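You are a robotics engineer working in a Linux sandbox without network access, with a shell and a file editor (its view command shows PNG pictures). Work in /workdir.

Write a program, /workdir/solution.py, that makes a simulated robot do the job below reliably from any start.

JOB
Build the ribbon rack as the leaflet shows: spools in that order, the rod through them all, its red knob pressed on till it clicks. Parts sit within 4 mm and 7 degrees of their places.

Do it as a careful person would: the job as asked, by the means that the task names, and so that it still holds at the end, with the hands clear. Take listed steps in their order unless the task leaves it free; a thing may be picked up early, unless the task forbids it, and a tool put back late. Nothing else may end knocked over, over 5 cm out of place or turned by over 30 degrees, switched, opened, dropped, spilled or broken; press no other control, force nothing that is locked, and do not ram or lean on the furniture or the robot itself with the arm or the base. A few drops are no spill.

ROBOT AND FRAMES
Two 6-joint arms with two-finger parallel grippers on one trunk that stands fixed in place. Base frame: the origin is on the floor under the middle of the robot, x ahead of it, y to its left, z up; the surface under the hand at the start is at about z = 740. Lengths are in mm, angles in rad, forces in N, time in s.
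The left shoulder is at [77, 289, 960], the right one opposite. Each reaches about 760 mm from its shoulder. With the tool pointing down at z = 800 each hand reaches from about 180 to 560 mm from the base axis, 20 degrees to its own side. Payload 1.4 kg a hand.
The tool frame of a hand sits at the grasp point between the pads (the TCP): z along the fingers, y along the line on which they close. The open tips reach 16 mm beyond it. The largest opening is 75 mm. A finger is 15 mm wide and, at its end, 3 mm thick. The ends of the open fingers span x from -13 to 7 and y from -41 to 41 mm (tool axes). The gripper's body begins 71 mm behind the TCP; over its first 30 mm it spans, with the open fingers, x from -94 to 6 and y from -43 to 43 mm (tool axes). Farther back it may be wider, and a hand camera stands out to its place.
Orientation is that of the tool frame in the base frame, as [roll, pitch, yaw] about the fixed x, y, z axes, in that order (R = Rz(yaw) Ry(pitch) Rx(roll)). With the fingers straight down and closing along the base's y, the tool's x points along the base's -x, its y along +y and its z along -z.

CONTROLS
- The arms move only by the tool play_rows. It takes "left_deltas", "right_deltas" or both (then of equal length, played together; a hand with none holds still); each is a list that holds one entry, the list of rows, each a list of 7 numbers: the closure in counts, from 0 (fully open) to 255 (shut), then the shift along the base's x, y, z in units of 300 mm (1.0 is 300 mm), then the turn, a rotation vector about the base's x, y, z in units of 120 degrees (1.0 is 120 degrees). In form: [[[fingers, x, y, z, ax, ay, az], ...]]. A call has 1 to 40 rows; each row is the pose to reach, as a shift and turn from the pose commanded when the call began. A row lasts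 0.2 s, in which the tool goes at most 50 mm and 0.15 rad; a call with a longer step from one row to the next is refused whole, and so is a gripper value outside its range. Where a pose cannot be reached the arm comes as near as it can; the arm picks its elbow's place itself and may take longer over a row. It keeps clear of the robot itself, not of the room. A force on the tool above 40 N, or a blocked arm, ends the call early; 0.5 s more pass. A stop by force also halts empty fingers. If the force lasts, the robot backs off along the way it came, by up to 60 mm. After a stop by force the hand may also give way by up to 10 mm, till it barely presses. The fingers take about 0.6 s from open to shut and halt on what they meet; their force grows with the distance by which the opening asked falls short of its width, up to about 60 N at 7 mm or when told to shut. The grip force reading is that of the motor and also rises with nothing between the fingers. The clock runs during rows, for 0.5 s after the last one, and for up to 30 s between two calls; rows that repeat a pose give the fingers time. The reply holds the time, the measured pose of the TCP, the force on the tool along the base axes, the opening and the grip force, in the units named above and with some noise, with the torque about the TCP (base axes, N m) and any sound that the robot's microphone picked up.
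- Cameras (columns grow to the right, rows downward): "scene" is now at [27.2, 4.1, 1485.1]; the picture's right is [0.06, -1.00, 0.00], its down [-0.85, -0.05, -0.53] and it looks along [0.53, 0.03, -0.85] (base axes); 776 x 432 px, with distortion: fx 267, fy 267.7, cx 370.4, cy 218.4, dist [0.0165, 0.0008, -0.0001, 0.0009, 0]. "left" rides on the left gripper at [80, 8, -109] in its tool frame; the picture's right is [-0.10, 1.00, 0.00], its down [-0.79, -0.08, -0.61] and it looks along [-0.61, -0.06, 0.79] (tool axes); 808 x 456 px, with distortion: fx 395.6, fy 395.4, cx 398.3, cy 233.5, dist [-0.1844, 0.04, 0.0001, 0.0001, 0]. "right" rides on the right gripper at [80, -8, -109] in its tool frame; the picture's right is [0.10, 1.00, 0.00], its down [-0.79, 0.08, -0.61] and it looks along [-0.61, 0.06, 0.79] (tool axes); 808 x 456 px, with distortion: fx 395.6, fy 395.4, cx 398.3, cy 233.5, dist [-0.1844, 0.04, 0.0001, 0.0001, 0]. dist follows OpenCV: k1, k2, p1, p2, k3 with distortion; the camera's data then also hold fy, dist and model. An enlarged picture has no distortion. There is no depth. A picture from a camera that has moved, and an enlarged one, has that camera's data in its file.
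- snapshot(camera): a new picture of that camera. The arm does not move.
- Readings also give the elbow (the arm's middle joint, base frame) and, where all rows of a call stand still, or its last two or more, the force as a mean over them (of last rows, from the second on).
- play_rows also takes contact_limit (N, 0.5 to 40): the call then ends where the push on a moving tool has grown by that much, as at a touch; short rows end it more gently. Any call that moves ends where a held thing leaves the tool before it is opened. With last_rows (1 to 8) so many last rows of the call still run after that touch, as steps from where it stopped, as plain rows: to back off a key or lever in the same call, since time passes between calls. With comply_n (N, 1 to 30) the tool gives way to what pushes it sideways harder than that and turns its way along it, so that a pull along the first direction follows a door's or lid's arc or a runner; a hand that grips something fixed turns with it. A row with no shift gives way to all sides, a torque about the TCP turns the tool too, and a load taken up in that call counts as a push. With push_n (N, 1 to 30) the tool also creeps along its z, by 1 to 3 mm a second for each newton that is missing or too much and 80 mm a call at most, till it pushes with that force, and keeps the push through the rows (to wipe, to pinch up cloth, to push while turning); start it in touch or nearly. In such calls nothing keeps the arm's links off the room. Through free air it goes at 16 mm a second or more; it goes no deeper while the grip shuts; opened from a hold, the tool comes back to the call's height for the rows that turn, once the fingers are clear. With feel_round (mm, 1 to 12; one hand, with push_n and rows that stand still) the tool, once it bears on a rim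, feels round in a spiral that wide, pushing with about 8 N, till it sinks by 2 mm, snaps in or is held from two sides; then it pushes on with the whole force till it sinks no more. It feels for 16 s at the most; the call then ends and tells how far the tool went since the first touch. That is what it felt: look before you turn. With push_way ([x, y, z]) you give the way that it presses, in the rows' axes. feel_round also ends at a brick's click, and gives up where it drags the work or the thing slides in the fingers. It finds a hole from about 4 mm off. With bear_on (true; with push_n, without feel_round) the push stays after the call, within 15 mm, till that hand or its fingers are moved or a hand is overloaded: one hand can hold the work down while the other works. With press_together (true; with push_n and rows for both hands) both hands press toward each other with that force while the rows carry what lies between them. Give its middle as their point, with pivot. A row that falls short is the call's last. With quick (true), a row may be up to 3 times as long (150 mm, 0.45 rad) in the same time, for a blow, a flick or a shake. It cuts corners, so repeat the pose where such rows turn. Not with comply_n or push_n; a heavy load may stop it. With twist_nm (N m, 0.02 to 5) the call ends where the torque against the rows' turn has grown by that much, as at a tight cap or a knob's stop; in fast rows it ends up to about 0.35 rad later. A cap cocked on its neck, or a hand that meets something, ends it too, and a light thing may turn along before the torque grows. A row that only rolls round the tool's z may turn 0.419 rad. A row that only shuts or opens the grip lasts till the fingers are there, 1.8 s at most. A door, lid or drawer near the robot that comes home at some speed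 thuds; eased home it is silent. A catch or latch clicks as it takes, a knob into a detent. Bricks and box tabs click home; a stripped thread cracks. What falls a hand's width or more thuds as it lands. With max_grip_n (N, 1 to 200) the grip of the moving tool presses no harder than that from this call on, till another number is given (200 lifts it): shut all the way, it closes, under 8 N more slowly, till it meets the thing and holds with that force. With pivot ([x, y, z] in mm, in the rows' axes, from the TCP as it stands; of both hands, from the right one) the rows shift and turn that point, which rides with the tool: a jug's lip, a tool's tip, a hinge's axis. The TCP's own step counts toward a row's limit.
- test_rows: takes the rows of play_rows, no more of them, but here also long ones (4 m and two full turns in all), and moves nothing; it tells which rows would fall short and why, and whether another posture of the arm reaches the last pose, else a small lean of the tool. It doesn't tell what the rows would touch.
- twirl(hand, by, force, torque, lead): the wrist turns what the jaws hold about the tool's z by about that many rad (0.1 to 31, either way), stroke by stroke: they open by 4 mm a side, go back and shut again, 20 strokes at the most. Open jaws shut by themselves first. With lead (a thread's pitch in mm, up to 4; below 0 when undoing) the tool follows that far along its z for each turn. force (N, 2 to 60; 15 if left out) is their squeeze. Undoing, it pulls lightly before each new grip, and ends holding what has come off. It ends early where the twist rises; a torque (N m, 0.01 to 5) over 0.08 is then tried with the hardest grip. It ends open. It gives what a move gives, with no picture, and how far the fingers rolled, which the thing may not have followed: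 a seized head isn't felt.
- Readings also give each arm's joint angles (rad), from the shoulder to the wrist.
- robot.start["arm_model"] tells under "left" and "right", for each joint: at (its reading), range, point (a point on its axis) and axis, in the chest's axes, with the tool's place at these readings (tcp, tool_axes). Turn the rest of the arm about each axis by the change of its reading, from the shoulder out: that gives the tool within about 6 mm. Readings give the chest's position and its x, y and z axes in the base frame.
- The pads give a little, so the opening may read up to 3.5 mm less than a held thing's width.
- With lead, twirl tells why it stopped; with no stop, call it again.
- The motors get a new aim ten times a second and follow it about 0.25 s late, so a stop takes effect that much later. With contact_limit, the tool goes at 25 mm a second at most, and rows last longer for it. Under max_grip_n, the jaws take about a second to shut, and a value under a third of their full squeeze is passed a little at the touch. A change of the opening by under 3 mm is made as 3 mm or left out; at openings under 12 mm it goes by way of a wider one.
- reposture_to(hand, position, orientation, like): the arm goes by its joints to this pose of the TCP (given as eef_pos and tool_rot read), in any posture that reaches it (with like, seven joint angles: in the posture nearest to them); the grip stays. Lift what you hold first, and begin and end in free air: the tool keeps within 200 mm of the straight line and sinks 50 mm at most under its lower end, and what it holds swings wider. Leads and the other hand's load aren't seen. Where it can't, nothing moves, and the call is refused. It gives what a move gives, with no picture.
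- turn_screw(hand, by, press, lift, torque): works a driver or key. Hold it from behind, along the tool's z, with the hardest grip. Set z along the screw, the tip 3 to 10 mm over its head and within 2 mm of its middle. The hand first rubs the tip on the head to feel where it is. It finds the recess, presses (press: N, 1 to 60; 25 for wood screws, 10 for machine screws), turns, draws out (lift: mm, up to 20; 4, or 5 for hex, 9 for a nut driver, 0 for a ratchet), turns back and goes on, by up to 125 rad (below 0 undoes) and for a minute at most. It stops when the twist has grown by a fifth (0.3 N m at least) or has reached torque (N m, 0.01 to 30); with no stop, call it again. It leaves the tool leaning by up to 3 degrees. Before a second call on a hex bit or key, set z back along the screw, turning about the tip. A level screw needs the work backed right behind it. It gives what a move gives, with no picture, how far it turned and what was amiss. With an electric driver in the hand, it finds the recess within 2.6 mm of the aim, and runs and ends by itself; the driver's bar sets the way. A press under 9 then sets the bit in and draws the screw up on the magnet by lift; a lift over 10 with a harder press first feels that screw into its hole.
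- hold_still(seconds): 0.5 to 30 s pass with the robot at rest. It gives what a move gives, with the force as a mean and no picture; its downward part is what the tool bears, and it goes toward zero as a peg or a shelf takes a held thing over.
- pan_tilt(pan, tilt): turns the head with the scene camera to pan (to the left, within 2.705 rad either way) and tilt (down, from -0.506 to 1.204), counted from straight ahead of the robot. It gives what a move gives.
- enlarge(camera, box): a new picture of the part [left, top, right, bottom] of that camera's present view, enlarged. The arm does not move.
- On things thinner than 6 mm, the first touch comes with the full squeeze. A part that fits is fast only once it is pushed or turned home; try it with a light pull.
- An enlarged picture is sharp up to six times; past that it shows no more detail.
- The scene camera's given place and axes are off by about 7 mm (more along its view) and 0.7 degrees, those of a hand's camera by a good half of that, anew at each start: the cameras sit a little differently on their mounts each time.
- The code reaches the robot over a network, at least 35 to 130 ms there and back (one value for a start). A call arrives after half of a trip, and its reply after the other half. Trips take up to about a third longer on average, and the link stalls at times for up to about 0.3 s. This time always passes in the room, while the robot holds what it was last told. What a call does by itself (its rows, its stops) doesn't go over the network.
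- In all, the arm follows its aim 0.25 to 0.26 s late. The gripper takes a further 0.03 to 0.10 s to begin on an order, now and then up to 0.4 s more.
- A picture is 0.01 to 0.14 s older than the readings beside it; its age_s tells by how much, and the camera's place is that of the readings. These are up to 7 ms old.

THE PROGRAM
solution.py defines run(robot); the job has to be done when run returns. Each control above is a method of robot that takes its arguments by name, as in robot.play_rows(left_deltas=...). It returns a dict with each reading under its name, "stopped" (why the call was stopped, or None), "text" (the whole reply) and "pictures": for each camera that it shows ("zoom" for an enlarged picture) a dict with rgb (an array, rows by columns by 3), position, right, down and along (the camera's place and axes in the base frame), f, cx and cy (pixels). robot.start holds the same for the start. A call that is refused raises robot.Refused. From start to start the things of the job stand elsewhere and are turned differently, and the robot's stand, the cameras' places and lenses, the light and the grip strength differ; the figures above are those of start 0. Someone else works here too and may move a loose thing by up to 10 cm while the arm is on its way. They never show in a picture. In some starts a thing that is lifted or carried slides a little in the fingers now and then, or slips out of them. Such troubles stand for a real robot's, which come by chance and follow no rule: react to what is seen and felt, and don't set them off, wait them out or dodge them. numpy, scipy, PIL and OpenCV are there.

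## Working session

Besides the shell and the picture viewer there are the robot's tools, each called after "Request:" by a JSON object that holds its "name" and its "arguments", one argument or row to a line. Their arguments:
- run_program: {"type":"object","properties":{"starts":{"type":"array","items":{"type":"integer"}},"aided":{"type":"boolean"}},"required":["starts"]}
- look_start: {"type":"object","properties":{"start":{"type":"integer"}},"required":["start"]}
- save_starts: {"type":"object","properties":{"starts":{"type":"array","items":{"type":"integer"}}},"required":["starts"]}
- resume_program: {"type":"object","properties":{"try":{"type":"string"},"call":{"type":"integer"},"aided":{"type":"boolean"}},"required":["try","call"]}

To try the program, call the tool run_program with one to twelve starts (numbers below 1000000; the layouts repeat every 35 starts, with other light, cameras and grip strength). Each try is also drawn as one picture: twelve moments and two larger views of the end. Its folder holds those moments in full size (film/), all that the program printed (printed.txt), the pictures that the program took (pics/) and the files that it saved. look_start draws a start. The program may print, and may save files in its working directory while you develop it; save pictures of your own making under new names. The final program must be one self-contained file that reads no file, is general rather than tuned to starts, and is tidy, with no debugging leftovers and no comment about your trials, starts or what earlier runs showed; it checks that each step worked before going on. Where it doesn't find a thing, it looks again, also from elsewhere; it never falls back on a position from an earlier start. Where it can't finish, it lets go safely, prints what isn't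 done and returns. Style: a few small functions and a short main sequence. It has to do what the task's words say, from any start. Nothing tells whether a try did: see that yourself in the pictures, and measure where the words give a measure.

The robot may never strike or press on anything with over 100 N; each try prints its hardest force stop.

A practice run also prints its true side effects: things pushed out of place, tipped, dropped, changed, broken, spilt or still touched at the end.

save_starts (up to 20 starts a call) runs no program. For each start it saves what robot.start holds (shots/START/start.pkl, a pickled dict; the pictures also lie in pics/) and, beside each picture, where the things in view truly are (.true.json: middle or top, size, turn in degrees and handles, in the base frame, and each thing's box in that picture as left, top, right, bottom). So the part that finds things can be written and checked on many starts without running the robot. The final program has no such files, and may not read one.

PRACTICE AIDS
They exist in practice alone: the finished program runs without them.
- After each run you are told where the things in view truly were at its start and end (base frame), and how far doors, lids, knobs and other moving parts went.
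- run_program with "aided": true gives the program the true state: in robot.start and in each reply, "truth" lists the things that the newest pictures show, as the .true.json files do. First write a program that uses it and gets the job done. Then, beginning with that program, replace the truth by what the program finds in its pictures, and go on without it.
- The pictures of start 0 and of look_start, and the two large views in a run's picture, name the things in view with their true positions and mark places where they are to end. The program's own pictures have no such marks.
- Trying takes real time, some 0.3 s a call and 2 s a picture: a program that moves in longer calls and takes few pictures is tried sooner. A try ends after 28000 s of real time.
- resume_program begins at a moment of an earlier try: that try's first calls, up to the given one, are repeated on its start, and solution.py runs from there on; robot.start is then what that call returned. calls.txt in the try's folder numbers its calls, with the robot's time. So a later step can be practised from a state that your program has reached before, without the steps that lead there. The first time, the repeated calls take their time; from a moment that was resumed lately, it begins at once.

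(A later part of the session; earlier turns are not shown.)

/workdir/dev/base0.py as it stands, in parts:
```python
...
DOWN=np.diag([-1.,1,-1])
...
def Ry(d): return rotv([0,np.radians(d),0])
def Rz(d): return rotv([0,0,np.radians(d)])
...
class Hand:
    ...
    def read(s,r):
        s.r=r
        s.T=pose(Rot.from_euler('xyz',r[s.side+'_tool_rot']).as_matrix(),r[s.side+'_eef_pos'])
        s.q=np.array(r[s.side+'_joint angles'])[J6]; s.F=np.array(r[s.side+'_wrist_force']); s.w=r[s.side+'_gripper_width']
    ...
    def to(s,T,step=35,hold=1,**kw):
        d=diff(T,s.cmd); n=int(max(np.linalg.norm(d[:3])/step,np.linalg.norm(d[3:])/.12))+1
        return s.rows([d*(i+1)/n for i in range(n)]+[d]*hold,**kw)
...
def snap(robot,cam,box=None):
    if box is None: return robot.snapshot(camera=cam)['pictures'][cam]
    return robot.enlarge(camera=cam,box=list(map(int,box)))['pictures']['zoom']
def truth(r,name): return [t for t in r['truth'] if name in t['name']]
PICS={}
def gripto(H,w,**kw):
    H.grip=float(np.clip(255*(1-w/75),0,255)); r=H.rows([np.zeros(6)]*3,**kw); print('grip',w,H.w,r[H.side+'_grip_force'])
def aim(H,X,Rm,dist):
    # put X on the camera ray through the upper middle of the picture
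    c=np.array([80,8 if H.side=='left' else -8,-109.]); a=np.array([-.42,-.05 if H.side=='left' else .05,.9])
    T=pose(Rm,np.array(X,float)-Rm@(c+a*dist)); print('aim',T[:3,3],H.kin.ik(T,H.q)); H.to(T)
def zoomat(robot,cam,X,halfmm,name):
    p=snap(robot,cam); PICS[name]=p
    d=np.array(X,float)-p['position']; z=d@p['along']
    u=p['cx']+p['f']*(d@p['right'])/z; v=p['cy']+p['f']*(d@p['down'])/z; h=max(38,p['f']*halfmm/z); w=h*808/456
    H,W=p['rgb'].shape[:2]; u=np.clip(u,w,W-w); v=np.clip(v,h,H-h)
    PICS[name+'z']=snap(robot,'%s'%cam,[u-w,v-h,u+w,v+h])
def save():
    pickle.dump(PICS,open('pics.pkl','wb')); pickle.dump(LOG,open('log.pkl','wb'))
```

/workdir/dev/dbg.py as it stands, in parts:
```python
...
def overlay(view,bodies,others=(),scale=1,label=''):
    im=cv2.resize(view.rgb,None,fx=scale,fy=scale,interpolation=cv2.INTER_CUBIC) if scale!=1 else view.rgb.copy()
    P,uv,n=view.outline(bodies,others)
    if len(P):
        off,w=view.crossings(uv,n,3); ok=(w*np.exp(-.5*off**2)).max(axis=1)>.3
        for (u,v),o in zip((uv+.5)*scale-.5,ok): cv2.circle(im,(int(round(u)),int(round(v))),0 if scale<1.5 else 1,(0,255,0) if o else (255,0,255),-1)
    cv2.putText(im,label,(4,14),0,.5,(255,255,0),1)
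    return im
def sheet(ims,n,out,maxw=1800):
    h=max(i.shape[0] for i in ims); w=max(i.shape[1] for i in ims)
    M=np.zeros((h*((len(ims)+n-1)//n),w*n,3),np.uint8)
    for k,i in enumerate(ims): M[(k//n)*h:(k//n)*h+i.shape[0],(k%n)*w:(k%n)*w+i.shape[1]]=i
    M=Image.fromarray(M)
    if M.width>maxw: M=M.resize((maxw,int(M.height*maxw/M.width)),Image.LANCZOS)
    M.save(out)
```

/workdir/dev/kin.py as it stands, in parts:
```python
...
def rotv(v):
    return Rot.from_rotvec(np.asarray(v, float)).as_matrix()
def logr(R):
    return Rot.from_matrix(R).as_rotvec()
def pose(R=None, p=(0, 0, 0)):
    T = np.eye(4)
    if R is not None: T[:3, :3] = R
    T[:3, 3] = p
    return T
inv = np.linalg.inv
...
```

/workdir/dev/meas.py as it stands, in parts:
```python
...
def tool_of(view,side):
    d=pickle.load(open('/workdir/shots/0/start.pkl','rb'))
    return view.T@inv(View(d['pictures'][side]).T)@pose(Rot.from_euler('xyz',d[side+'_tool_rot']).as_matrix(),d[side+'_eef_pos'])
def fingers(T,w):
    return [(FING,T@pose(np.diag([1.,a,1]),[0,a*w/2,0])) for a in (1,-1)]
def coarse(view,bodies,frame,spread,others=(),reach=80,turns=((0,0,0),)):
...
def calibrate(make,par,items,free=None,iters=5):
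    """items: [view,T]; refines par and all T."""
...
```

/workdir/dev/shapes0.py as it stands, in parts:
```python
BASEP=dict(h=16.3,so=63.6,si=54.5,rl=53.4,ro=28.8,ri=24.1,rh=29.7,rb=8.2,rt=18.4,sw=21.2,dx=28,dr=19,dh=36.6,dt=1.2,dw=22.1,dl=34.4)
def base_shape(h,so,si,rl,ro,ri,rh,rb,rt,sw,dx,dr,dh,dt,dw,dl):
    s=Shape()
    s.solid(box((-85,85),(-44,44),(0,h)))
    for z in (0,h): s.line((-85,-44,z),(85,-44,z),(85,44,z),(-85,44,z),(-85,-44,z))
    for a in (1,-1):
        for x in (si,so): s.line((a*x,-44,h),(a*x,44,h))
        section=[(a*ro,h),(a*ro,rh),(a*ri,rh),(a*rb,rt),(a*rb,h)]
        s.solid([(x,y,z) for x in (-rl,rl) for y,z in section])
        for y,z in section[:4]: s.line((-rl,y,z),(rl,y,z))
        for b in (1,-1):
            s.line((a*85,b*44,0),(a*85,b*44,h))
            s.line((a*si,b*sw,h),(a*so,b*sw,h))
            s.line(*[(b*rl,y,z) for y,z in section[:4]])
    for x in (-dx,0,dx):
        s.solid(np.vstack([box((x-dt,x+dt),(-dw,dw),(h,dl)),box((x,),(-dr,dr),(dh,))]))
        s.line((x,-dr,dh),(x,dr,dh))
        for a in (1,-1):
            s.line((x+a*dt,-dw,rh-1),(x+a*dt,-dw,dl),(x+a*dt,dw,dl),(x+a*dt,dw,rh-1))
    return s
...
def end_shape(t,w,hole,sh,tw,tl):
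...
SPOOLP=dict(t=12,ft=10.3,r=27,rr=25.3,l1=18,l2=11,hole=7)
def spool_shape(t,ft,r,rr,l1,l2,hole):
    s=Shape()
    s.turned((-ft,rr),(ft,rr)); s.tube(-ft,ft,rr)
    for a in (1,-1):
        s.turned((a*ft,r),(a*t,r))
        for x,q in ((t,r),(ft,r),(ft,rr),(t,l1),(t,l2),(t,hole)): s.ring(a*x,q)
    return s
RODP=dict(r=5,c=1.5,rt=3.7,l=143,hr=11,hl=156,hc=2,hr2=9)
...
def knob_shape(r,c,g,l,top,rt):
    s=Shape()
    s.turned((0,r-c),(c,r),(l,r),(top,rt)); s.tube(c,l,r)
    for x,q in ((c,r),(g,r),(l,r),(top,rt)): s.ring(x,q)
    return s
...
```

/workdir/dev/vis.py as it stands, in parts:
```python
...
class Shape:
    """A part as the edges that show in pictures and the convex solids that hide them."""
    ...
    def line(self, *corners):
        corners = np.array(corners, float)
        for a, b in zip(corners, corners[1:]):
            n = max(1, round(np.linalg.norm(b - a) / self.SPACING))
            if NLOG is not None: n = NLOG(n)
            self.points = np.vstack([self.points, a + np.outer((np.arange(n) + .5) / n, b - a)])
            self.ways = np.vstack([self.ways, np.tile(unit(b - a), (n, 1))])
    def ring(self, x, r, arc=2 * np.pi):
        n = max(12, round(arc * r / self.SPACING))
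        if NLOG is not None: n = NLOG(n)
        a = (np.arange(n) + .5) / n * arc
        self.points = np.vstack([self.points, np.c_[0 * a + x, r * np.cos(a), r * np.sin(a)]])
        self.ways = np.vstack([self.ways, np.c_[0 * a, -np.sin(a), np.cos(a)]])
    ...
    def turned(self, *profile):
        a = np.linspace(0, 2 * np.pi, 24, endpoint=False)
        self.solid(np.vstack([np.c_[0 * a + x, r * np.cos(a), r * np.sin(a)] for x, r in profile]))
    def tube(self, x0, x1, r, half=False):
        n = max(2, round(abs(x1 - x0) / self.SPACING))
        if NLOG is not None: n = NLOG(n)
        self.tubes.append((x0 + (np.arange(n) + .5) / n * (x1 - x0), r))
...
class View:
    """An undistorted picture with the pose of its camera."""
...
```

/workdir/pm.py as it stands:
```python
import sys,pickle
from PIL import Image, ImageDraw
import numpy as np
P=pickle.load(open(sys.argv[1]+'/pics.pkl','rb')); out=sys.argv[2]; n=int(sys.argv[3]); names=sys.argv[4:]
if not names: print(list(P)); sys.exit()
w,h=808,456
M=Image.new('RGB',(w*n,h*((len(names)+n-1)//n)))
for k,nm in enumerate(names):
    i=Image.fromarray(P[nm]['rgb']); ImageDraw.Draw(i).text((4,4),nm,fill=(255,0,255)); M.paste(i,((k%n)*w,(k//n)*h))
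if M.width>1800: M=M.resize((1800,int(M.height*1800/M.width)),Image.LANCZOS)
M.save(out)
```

View /tmp/c.png

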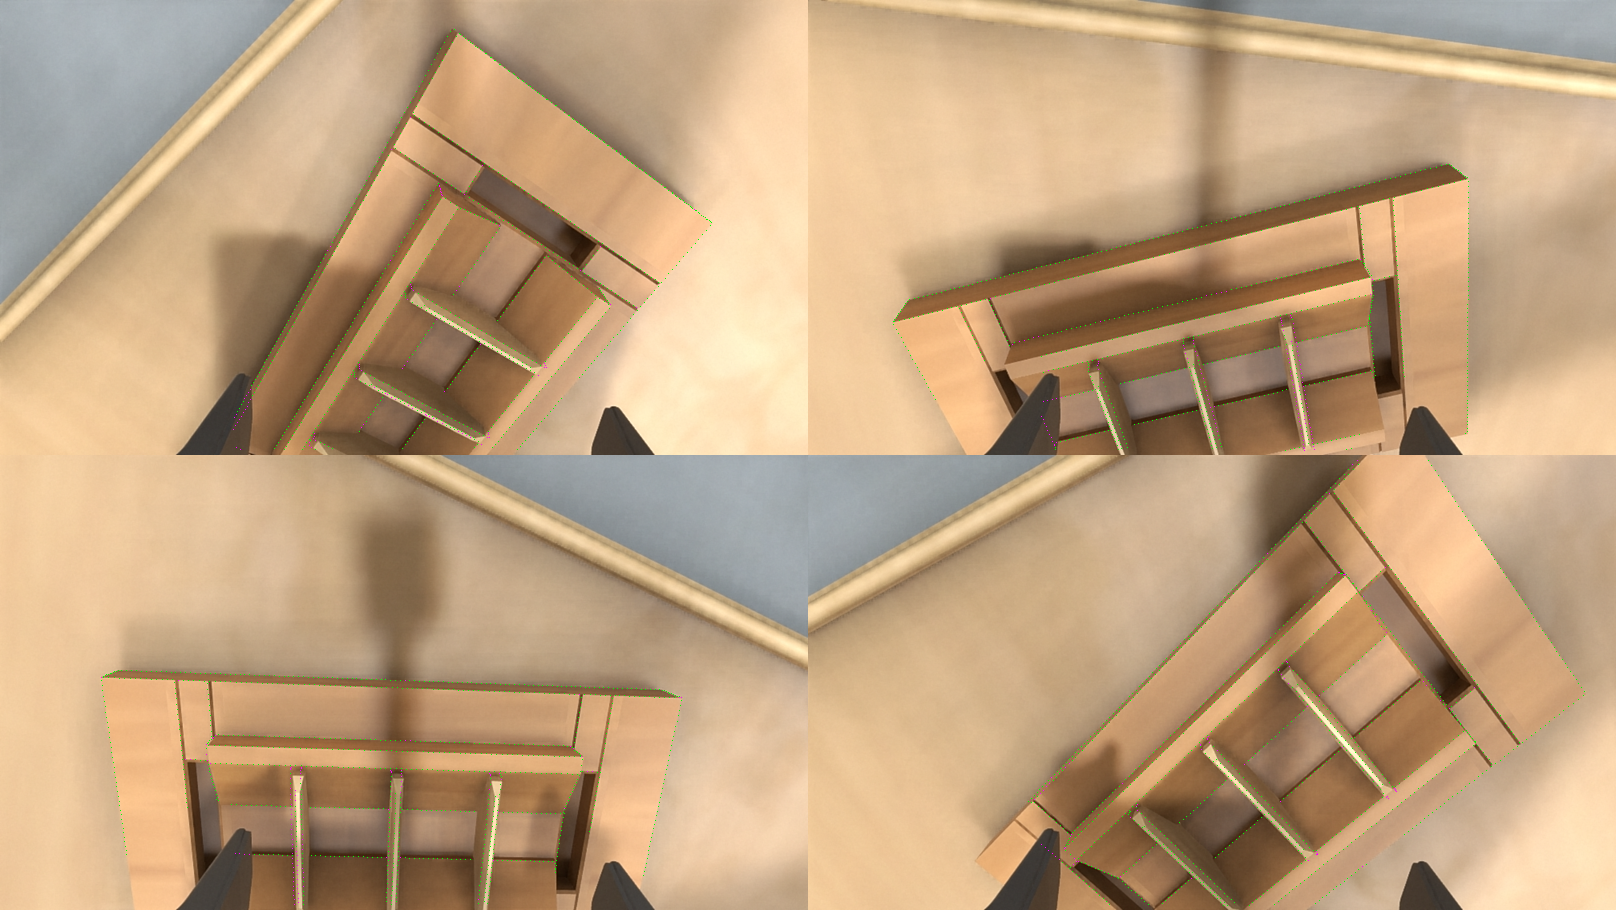

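```bash
cd /workdir; cat > dev/e4.py <<'E'
def run(robot):
    R=Hand(robot,'right'); L=Hand(robot,'left')
    robot.pan_tilt(pan=0,tilt=1.0)
    R.to(pose(DOWN,[300,-400,950])); L.to(pose(DOWN,[300,400,950]))
    r=robot.snapshot(camera='scene')
    B=truth(r,'base')[0]; T=pose(Rz(B['yaw']),np.array(B['centre'])-[0,0,19])
    for i,(yaw,tilt,x) in enumerate([(0,0,45),(90,0,45),(45,20,45),(0,0,-45),(70,20,-45)]):
        X=(T@[x,0,20,1])[:3]
        aim(R,X,Rz(yaw)@Ry(-tilt)@DOWN,190); zoomat(robot,'right',X,32,f'b{i}')
    PICS['sq']=snap(robot,'right',[200,0,600,400]); print(PICS['sq']['rgb'].shape,PICS['sq']['f'])
    PICS['full']=snap(robot,'right',[0,0,808,456]); print(PICS['full']['rgb'].shape,PICS['full']['f'])
    PICS['tall']=snap(robot,'right',[300,0,500,400]); print(PICS['tall']['rgb'].shape,PICS['tall']['f'])
    r=robot.snapshot(camera='scene')
    for i,(yaw,tilt) in enumerate([(0,0),(50,10),(-60,10)]):
        X=truth(r,'wooden')[0]['centre']
        aim(R,np.array(X)+[0,60,0],Rz(yaw)@Ry(-tilt)@DOWN,170); zoomat(robot,'right',np.array(X)+[0,60,0],30,f'dh{i}')
        aim(R,np.array(X)+[0,-60,0],Rz(yaw)@Ry(-tilt)@DOWN,170); zoomat(robot,'right',np.array(X)+[0,-60,0],30,f'dt{i}')
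    aim(R,X,DOWN,230); zoomat(robot,'right',X,65,'d')
    for i,(yaw,tilt) in enumerate([(-70,10),(-40,10)]):
        X=truth(r,'rack end')[1]['centre']
        aim(R,X,Rz(-yaw)@Ry(-tilt)@DOWN,200); zoomat(robot,'right',X,55,f'e{i}')
    R.to(pose(DOWN,[380,-60,880])); X=R.T[:3,3]+[20,0,60]
    aim(L,X,Rz(-90)@Ry(-55)@DOWN,330)
    for k,w in enumerate((75,20,0)):
        gripto(R,w); PICS[f'own{w}']=snap(robot,'right',[204,130,604,356]); PICS[f'ownf{w}']=snap(robot,'right',[0,0,808,456])
    gripto(R,20)
    for yaw in (0,45,90):
        R.to(pose(Rz(yaw)@DOWN,[380,-60,880])); zoomat(robot,'left',X,100,f'g{yaw}'); PICS[f'g{yaw}z']['tool']=R.T
        zoomat(robot,'left',R.T[:3,3]+[0,0,10],35,f'f{yaw}')
    save()
E
cat dev/kin.py dev/base0.py dev/e4.py > solution.py
```

```text
(no output)
```

Request:
{"name": "run_program", "arguments": {
  "starts": [22],
  "aided": true
}}

```text
start 22: the program ran to its end; ended at 62 s after 77 calls; force stops 0; side effects: none; picture: runs/009_start22/film.png
truly, at the start (base frame, mm): ribbon rack base middle [451.0, -74.0, 759.0], turned -164.0 degrees; red ribbon spool middle [490.0, 234.0, 773.0], turned 1.0 degrees; yellow ribbon spool middle [359.0, 333.0, 773.0], turned 1.0 degrees; teal ribbon spool middle [488.0, 334.0, 773.0], turned 1.0 degrees; purple ribbon spool middle [360.0, 233.0, 773.0], turned 1.0 degrees; white rack end middle [495.0, -234.0, 781.0], turned -93.0 degrees; white rack end middle [491.0, -294.0, 781.0], turned -93.0 degrees; wooden ribbon rod middle [352.0, -281.0, 760.0], turned -90.0 degrees; red end knob middle [438.0, -351.0, 754.0], turned -93.0 degrees; ribbon rod tray middle [422.0, -285.0, 748.0], turned -93.0 degrees; roller handle middle [640.0, -261.0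, 765.0], turned -90.0 degrees; ribbon spool tray middle [424.0, 284.0, 749.0], turned -89.0 degrees
truly, at the end (base frame, mm): ribbon rack base middle [451.0, -74.0, 759.0], turned -164.0 degrees; red ribbon spool middle [490.0, 234.0, 773.0], turned 1.0 degrees; yellow ribbon spool middle [359.0, 333.0, 773.0], turned 1.0 degrees; teal ribbon spool middle [488.0, 334.0, 773.0], turned 1.0 degrees; purple ribbon spool middle [360.0, 233.0, 773.0], turned 1.0 degrees; white rack end middle [495.0, -234.0, 781.0], turned -93.0 degrees; white rack end middle [491.0, -294.0, 781.0], turned -93.0 degrees; wooden ribbon rod middle [352.0, -281.0, 760.0], turned -90.0 degrees; red end knob middle [438.0, -351.0, 754.0], turned -93.0 degrees; ribbon rod tray middle [422.0, -285.0, 748.0], turned -93.0 degrees; ribbon spool tray middle [424.0, 284.0, 749.0], turned -89.0 degrees; roller handle middle [640.0, -261.0, 765.0], turned -90.0 degrees; iron type holder middle [640.0, 240.0, 750.0], turned -90.0 degrees
aim [407.94 -87.9  822.  ] (array([0.5 , 0.79, 1.36, 0.99, 1.57, 0.5 ]), np.float64(0.0024527364831978577))
aim [409.24 -86.2  822.  ] (array([ 0.64,  0.75,  1.44,  0.96,  1.57, -0.93]), np.float64(0.002010491458919923))
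aim [ 393.94 -102.33  818.33] (array([ 0.52,  0.46,  1.93,  0.42,  1.48, -0.25]), np.float64(0.03512138682371131))
aim [494.46 -63.1  822.  ] (array([0.46, 1.3 , 0.39, 1.45, 1.57, 0.46]), np.float64(23.028232035023496))
aim [488.48 -81.86 818.33] (array([ 0.45,  0.81,  1.32,  0.75,  1.33, -0.74]), np.float64(0.019441906986600168))
(455, 808, 3) 402.3
(455, 808, 3) 310.9
(455, 808, 3) 420.0
aim [ 360.6 -221.5  804. ] (array([0.22, 0.51, 1.92, 0.71, 1.57, 0.22]), np.float64(0.029684232241423986))
aim [ 360.6 -341.5  804. ] (array([-0.12,  0.49,  1.96,  0.7 ,  1.57, -0.12]), np.float64(0.0014030947518418127))
aim [ 352.92 -220.69  804.82] (array([ 0.29,  0.34,  2.15,  0.5 ,  1.48, -0.57]), np.float64(0.0016416629836374656))
aim [ 352.92 -340.69  804.82] (array([-0.1 ,  0.32,  2.19,  0.54,  1.43, -0.96]), np.float64(0.0016811717091200714))
aim [ 351.98 -221.97  804.82] (array([0.22, 0.33, 2.16, 0.59, 1.74, 1.26]), np.float64(0.005654649205166153))
aim [ 351.98 -341.97  804.82] (array([-0.18,  0.31,  2.19,  0.52,  1.7 ,  0.86]), np.float64(0.0018403286243711264))
aim [ 335.4 -284.5  858. ] (array([0.05, 0.29, 2.  , 0.86, 1.57, 0.05]), np.float64(0.03214056715244126))
aim [ 487.32 -309.97  850.23] (array([ 0.01,  0.68,  1.42,  0.99,  1.41, -1.21]), np.float64(0.00040830035818643933))
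aim [ 479.82 -305.99  850.23] (array([ 0.01,  0.65,  1.46,  0.89,  1.46, -0.68]), np.float64(0.0017401226465119783))
aim [ 404.1   125.91 1000.13] (array([ 0.18,  0.23,  1.64,  1.02,  0.63, -1.26]), np.float64(0.000462699088593185))
grip 75 75.0 0.1
grip 20 20.2 0.0
grip 0 0.0 40.2
grip 20 20.0 0.0
```

```bash
cd /workdir; python3 pm.py runs/009_start22 /tmp/c.png 2 b1z b2z g0z g90z f0z own20 dh0z dt0z
```

```text
(no output)
```

View /tmp/c.png

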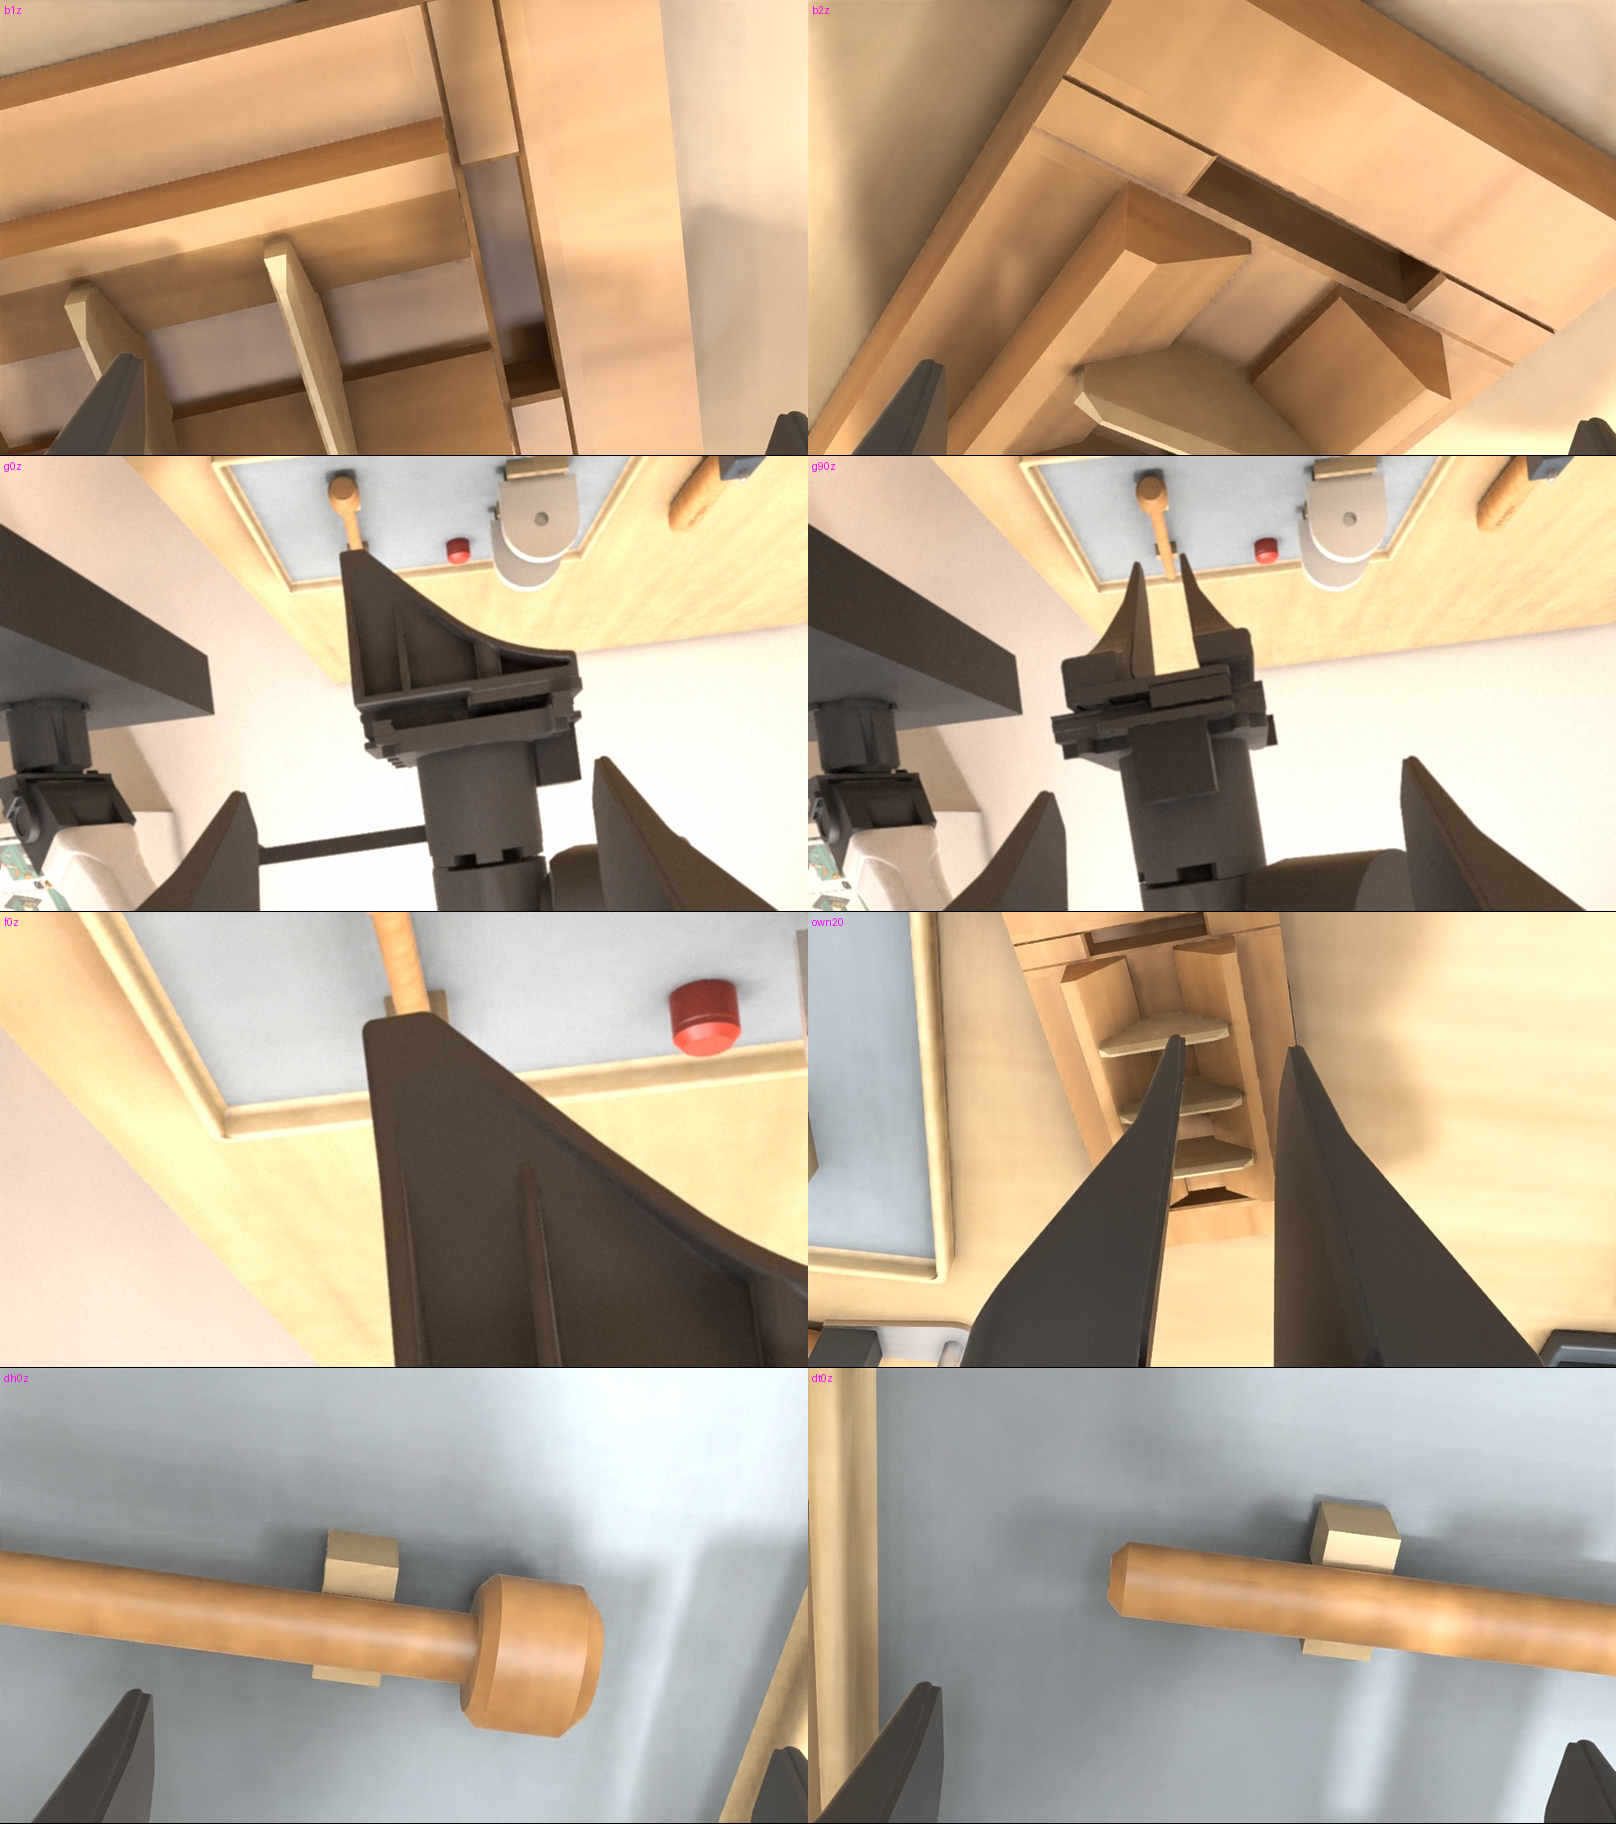

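```bash
cd /workdir; python3 - <<'E'
import re
s=open('dev/shapes0.py').read()
s=s.replace("BASEP=dict(h=16.3,so=63.6,si=54.5,rl=53.4,ro=28.8,ri=24.1,rh=29.7,rb=8.2,rt=18.4,sw=21.2,dx=28,dr=19,dh=36.6,dt=1.2,dw=22.1,dl=34.4)","BASEP=dict(h=16,so=63.3,si=54.7,rl=53.7,ro=28.8,ri=23.8,rh=29.6,rb=8.1,rt=18.3,sw=21.2,dx=28.2,dr=19,dh=36.5,dt=1.4,dw=22,dl=34,c=.9)")
s=s.replace("dw,dl):","dw,dl,c):").replace("for x in (si,so): s.line((a*x,-44,h),(a*x,44,h))","""for x in (si-c,so+c): s.line((a*x,-44,h),(a*x,44,h))
        for x in (si,so):
            for b in (1,-1): s.line((a*x,b*sw,h),(a*x,b*44,h))""")
s=s.replace("s.line((x+a*dt,-dw,rh-1),(x+a*dt,-dw,dl),(x+a*dt,dw,dl),(x+a*dt,dw,rh-1))","s.line((x+a*dt,-dw,rh-1),(x+a*dt,-dw,dl),(x+a*dt,dw,dl),(x+a*dt,dw,rh-1)); s.line((x-dt,a*dw,dl),(x+dt,a*dw,dl))")
s=s[:s.index('RODP')]+'''RODP=dict(r=5,c=2,rt=3.4,l=142,hr=11,hl=156,hc=2,hr2=9,l1=144)
def rod_shape(r,c,rt,l,hr,hl,hc,hr2,l1):
    s=Shape()
    s.turned((0,rt),(-c,r),(-l,r)); s.turned((-l,hr2),(-l1,hr),(-hl,hr),(-hl-hc,hr2))
    s.tube(-c,-l,r); s.tube(-l1,-hl,hr)
    for x,q in ((0,rt),(-c,r),(-l,hr2),(-l1,hr),(-hl,hr),(-hl-hc,hr2)): s.ring(x,q)
    return s
'''+s[s.index('KNOBP'):]
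open('dev/shapes0.py','w').write(s)
E
cat > /tmp/t.py <<'E'
exec(open('dev/meas.py').read())
P=pickle.load(open('runs/006_start22/pics.pkl','rb')); Q=pickle.load(open('runs/009_start22/pics.pkl','rb'))
ERR=pose(rotv(np.radians([-.4,2.7,-2.5])),[5,-11,-2])
def mk(p,side='right',w=75):
    v=View(p); T=tool_of(v,side); 
    if side=='right':
        T2=pose(ERR[:3,:3]@T[:3,:3],T[:3,3]+ERR[:3,3]); v.T=T2@inv(T)@v.T; T=T2
    v.blockers=fingers(T,w); return v
ims=[]
S=base_shape(**BASEP); B=pose(Rz(-164),[451,-74,740]); items=[]
for p in [P[f'bz{i}'] for i in range(6)]+[Q[f'b{i}z'] for i in range(5)]:
    v=mk(p); M,q,sd=coarse(v,[(S,B)],pose(None,B[:3,3]),[15,15,15,4,4,4],turns=[(0,0,a) for a in (-2,0,2)]); items.append([v,M@B])
par=calibrate(base_shape,BASEP,items,iters=12); S=base_shape(**par)
ims+=[overlay(v,[(S,T)]) for v,T in items[7:9]]
S=rod_shape(**RODP); B=pose(Rz(-90),[352,-281-79,760]); items=[]
for k in ['dh0z','dh1z','dh2z','dt0z','dt1z','dt2z','dz']:
    v=mk(Q[k]); M,q,sd=coarse(v,[(S,B)],B@pose(None,[-79,0,0]),[15,15,15,0,2,2],turns=[(0,0,a) for a in (-2,0,2)],reach=120); items.append([v,M@B])
par=calibrate(rod_shape,RODP,items,iters=12,free=['r','c','rt','l','hl','hr2','l1','hc']); S=rod_shape(**par)
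ims+=[overlay(v,[(S,T)]) for v,T in (items[1],items[6])]
Z=pickle.load(open('runs/007_start22/pics.pkl','rb'))
S=spool_shape(**SPOOLP); B=pose(Rz(-89),[360,233,773.5]); items=[]
for k in ['s0z','s1z','s2z']:
    v=mk(Z[k],'left'); M,q,sd=coarse(v,[(S,B)],B,[15,15,15,0,4,4],turns=[(0,b,a) for a in (-4,0,4) for b in (-4,0,4)],reach=120); items.append([v,M@B])
par=calibrate(spool_shape,SPOOLP,items,iters=12,free=['t','ft','rr','l1','l2','hole']); S=spool_shape(**par)
ims+=[overlay(v,[(S,T)]) for v,T in items[:2]]
sheet(ims,2,'/tmp/c.png')
E
python3 /tmp/t.py
```

```text
{'h': 16.03, 'so': 63.32, 'si': 54.86, 'rl': 53.63, 'ro': 28.75, 'ri': 23.67, 'rh': 29.63, 'rb': 8.06, 'rt': 18.65, 'sw': 21.11, 'dx': 28.31, 'dr': 19.0, 'dh': 35.5, 'dt': 1.56, 'dw': 22.04, 'dl': 33.99, 'c': 0.9}
sd [0.05 0.01 0.01 0.02 0.01 0.01 0.05 0.01 0.05 0.02 0.01 2.   0.07 0.01 0.02 0.06 0.01] scores [0.87 0.87 0.8  0.83 0.84 0.82 0.84 0.82 0.83 0.37 0.82]
{'r': 4.99, 'c': 2.02, 'rt': 2.93, 'l': 142.35, 'hr': 11, 'hl': 156.55, 'hc': 2.59, 'hr2': 8.87, 'l1': 144.37}
sd [0.01 0.06 0.08 0.53 0.54 0.03 0.53 0.05] scores [0.83 0.86 0.32 0.92 0.9  0.93 0.9 ]
{'t': 12.12, 'ft': 10.35, 'r': 27, 'rr': 25.18, 'l1': 18.4, 'l2': 11.25, 'hole': 7.51}
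sd [0.02 0.01 0.02 0.03 0.04 0.04] scores [0.8  0.76 0.85]
```

View /tmp/c.png

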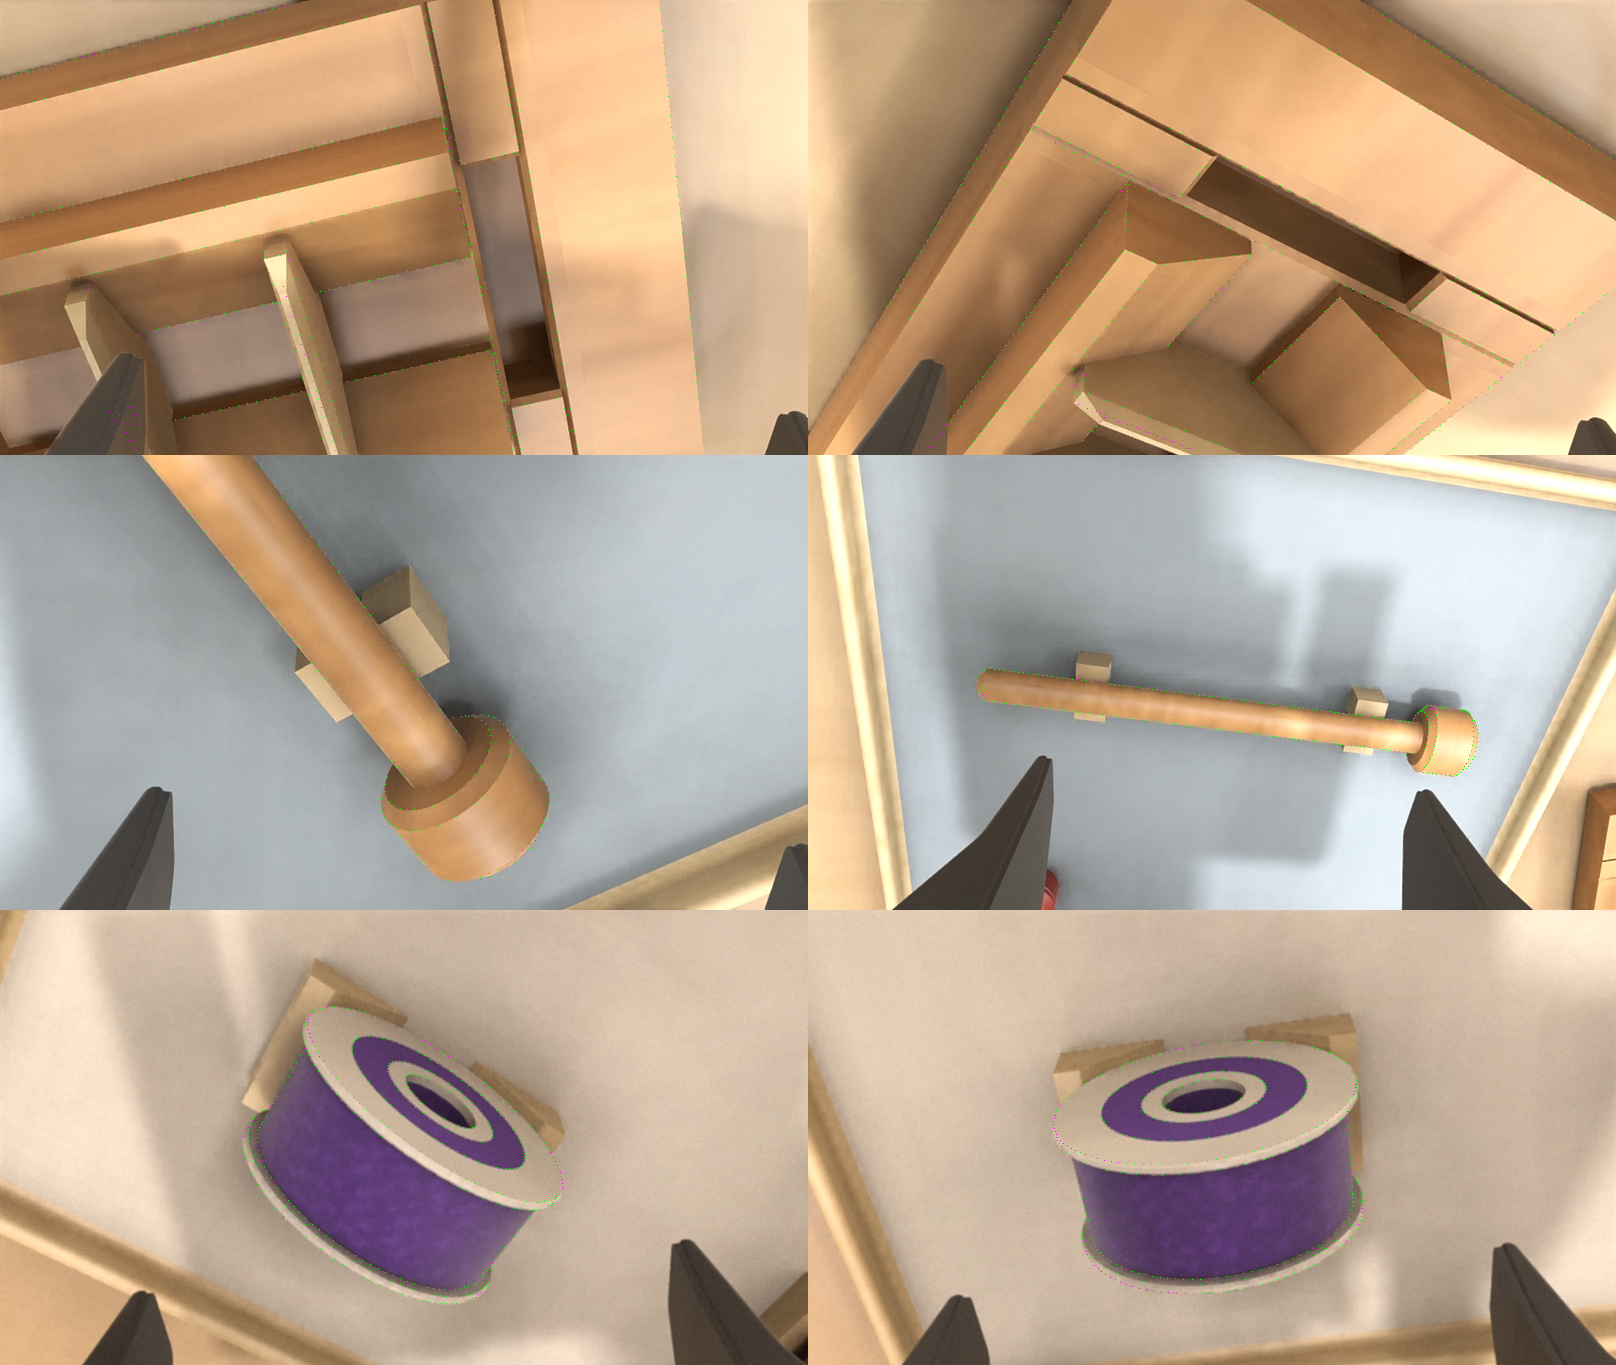

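```bash
cd /workdir; cat > /tmp/t.py <<'E'
exec(open('dev/meas.py').read())
Q=pickle.load(open('runs/009_start22/pics.pkl','rb')); P=pickle.load(open('runs/008_start22/pics.pkl','rb')); Z=pickle.load(open('runs/007_start22/pics.pkl','rb'))
ERR=pose(rotv(np.radians([-.4,2.7,-2.5])),[5,-11,-2])
def mk(p,side='right',w=75):
    v=View(p); T=tool_of(v,side); 
    if side=='right':
        T2=pose(ERR[:3,:3]@T[:3,:3],T[:3,3]+ERR[:3,3]); v.T=T2@inv(T)@v.T; T=T2
    v.blockers=fingers(T,w); return v
ims=[]
S=end_shape(**ENDP); B=pose(Rz(-93),[491,-294,788]); items=[]
for k in ['e0z','e1z']:
    v=mk(Q[k]); M,q,sd=coarse(v,[(S,B)],B,[15,15,15,3,3,3],turns=[(0,0,a) for a in (-2,0,2)]); items.append([v,M@B])
for k,y in [('e4z',0),('e5z',45)]:
    v=mk(P[k],'left'); B=pose(Rz(y)@Ry(15)@Rz(-90),[380,-40,917]); v.blockers+=fingers(pose(Rz(y)@DOWN,[380,-50,930]),8)
    M,q,sd=coarse(v,[(S,B)],B,[25,25,25,6,6,6],turns=[(a,0,b) for a in (-8,-4,0,4,8) for b in (-6,0,6)],reach=150); items.append([v,M@B]); print(q)
par=calibrate(end_shape,ENDP,items,iters=12,free=['t','hole','sh','tw','tl']); S=end_shape(**par)
ims+=[overlay(v,[(S,T)]) for v,T in (items[0],items[2])]
def knob_shape2(r,c,g,l,top,rt,hole):
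    s=knob_shape(r,c,g,l,top,rt); s.ring(0,hole); s.ring(0,r-c); return s
KP=dict(KNOBP,hole=5.3)
S=knob_shape2(**KP); items=[]
B=pose(Ry(-90),[438,-351,746])
v=mk(P['k2z'],w=21); M,q,sd=coarse(v,[(S,B)],B,[15,15,15,0,3,3],reach=150); items.append([v,M@B])
for k,B in [('k5z',pose(Ry(-90),[386,-31,896])),('k6z',pose(Ry(-90),[392,-33,896])),('k4z',pose(Rz(-90),[388,22,910]))]:
    v=mk(P[k],'left'); M,q,sd=coarse(v,[(S,B)],B,[25,25,25,0,9,9],reach=250,turns=[(0,a,b) for a in (-8,0,8) for b in (-8,0,8)]); items.append([v,M@B]); print(q)
par=calibrate(knob_shape2,KP,items,iters=12,free=['c','g','l','top','rt','hole']); S=knob_shape2(**par)
ims+=[overlay(v,[(S,T)]) for v,T in items]
sheet(ims,2,'/tmp/c.png')
E
python3 /tmp/t.py
```

```text
0.799230768798694
0.8655253660555646
{'t': 4.06, 'w': 28, 'hole': 5.36, 'sh': 29.72, 'tw': 19.95, 'tl': 41.5}
sd [0.03 0.06 0.11 0.06 0.13] scores [0.79 0.77 0.82 0.91]
0.5149039649913516
0.4592768706310936
0.5316310172246766
{'r': 11, 'c': 0.88, 'g': 11.34, 'l': 13.96, 'top': 16.97, 'rt': 7.93, 'hole': 5.23}
sd [0.02 0.05 0.06 0.07 0.05 0.02] scores [0.79 0.53 0.46 0.6 ]
```

View /tmp/c.png

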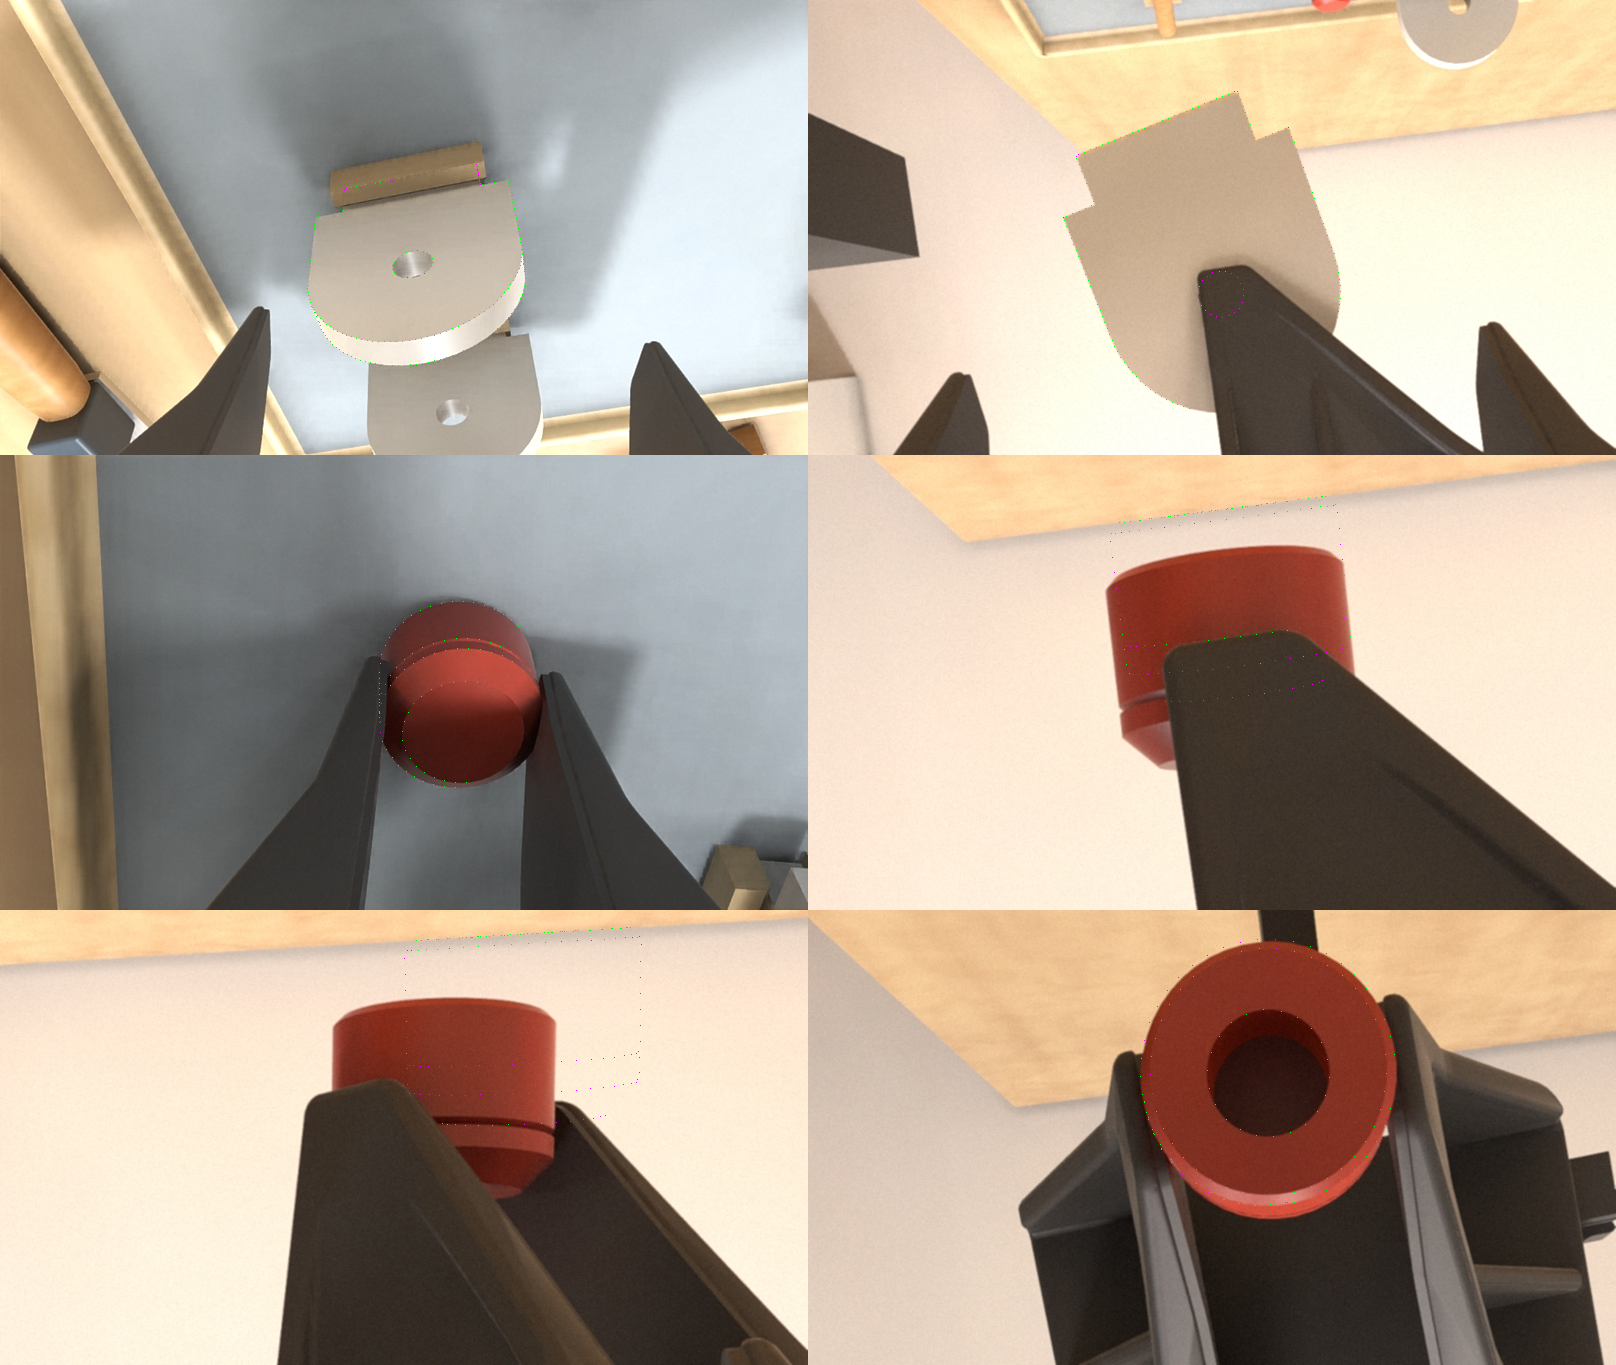

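```bash
cd /workdir; cat > /tmp/t.py <<'E'
exec(open('dev/meas.py').read())
Q=pickle.load(open('runs/009_start22/pics.pkl','rb'))
d0=pickle.load(open('shots/0/start.pkl','rb'))
for s in (0,5,22):
  d=pickle.load(open(f'shots/{s}/start.pkl','rb'))
  for side in ('left','right'):
    C=inv(pose(Rot.from_euler('xyz',d[side+'_tool_rot']).as_matrix(),d[side+'_eef_pos']))@View(d['pictures'][side]).T; print(side,C[:3,3],np.degrees(logr(C[:3,:3])))
ims=[]
for k in ('own75','own20','own0'):
    v=View(Q[k]); print(v.f,v.centre); g=(255*(v.rgb/255.)**.5).astype(np.uint8); ims.append(g)
# side view of the finger, rectified with the knob-free estimate of the pose
sheet(ims+[(255*(Q['ownf75']['rgb']/255.)**.5).astype(np.uint8)],2,'/tmp/c.png')
E
python3 /tmp/t.py
```

```text
left [  80.29    7.95 -108.93] [-28.55 -31.34  91.72]
right [  80.21   -8.25 -108.94] [-30.72 -27.72  81.08]
left [  80.02    8.26 -109.07] [-28.45 -31.3   91.81]
right [  79.86   -8.24 -108.98] [-30.58 -27.68  81.03]
left [  79.51    7.66 -108.84] [-28.52 -31.31  91.78]
right [  80.38   -7.56 -109.27] [-30.64 -27.61  81.02]
742.1 [391.2 207.8]
742.1 [391.2 207.8]
742.1 [391.2 207.8]
```

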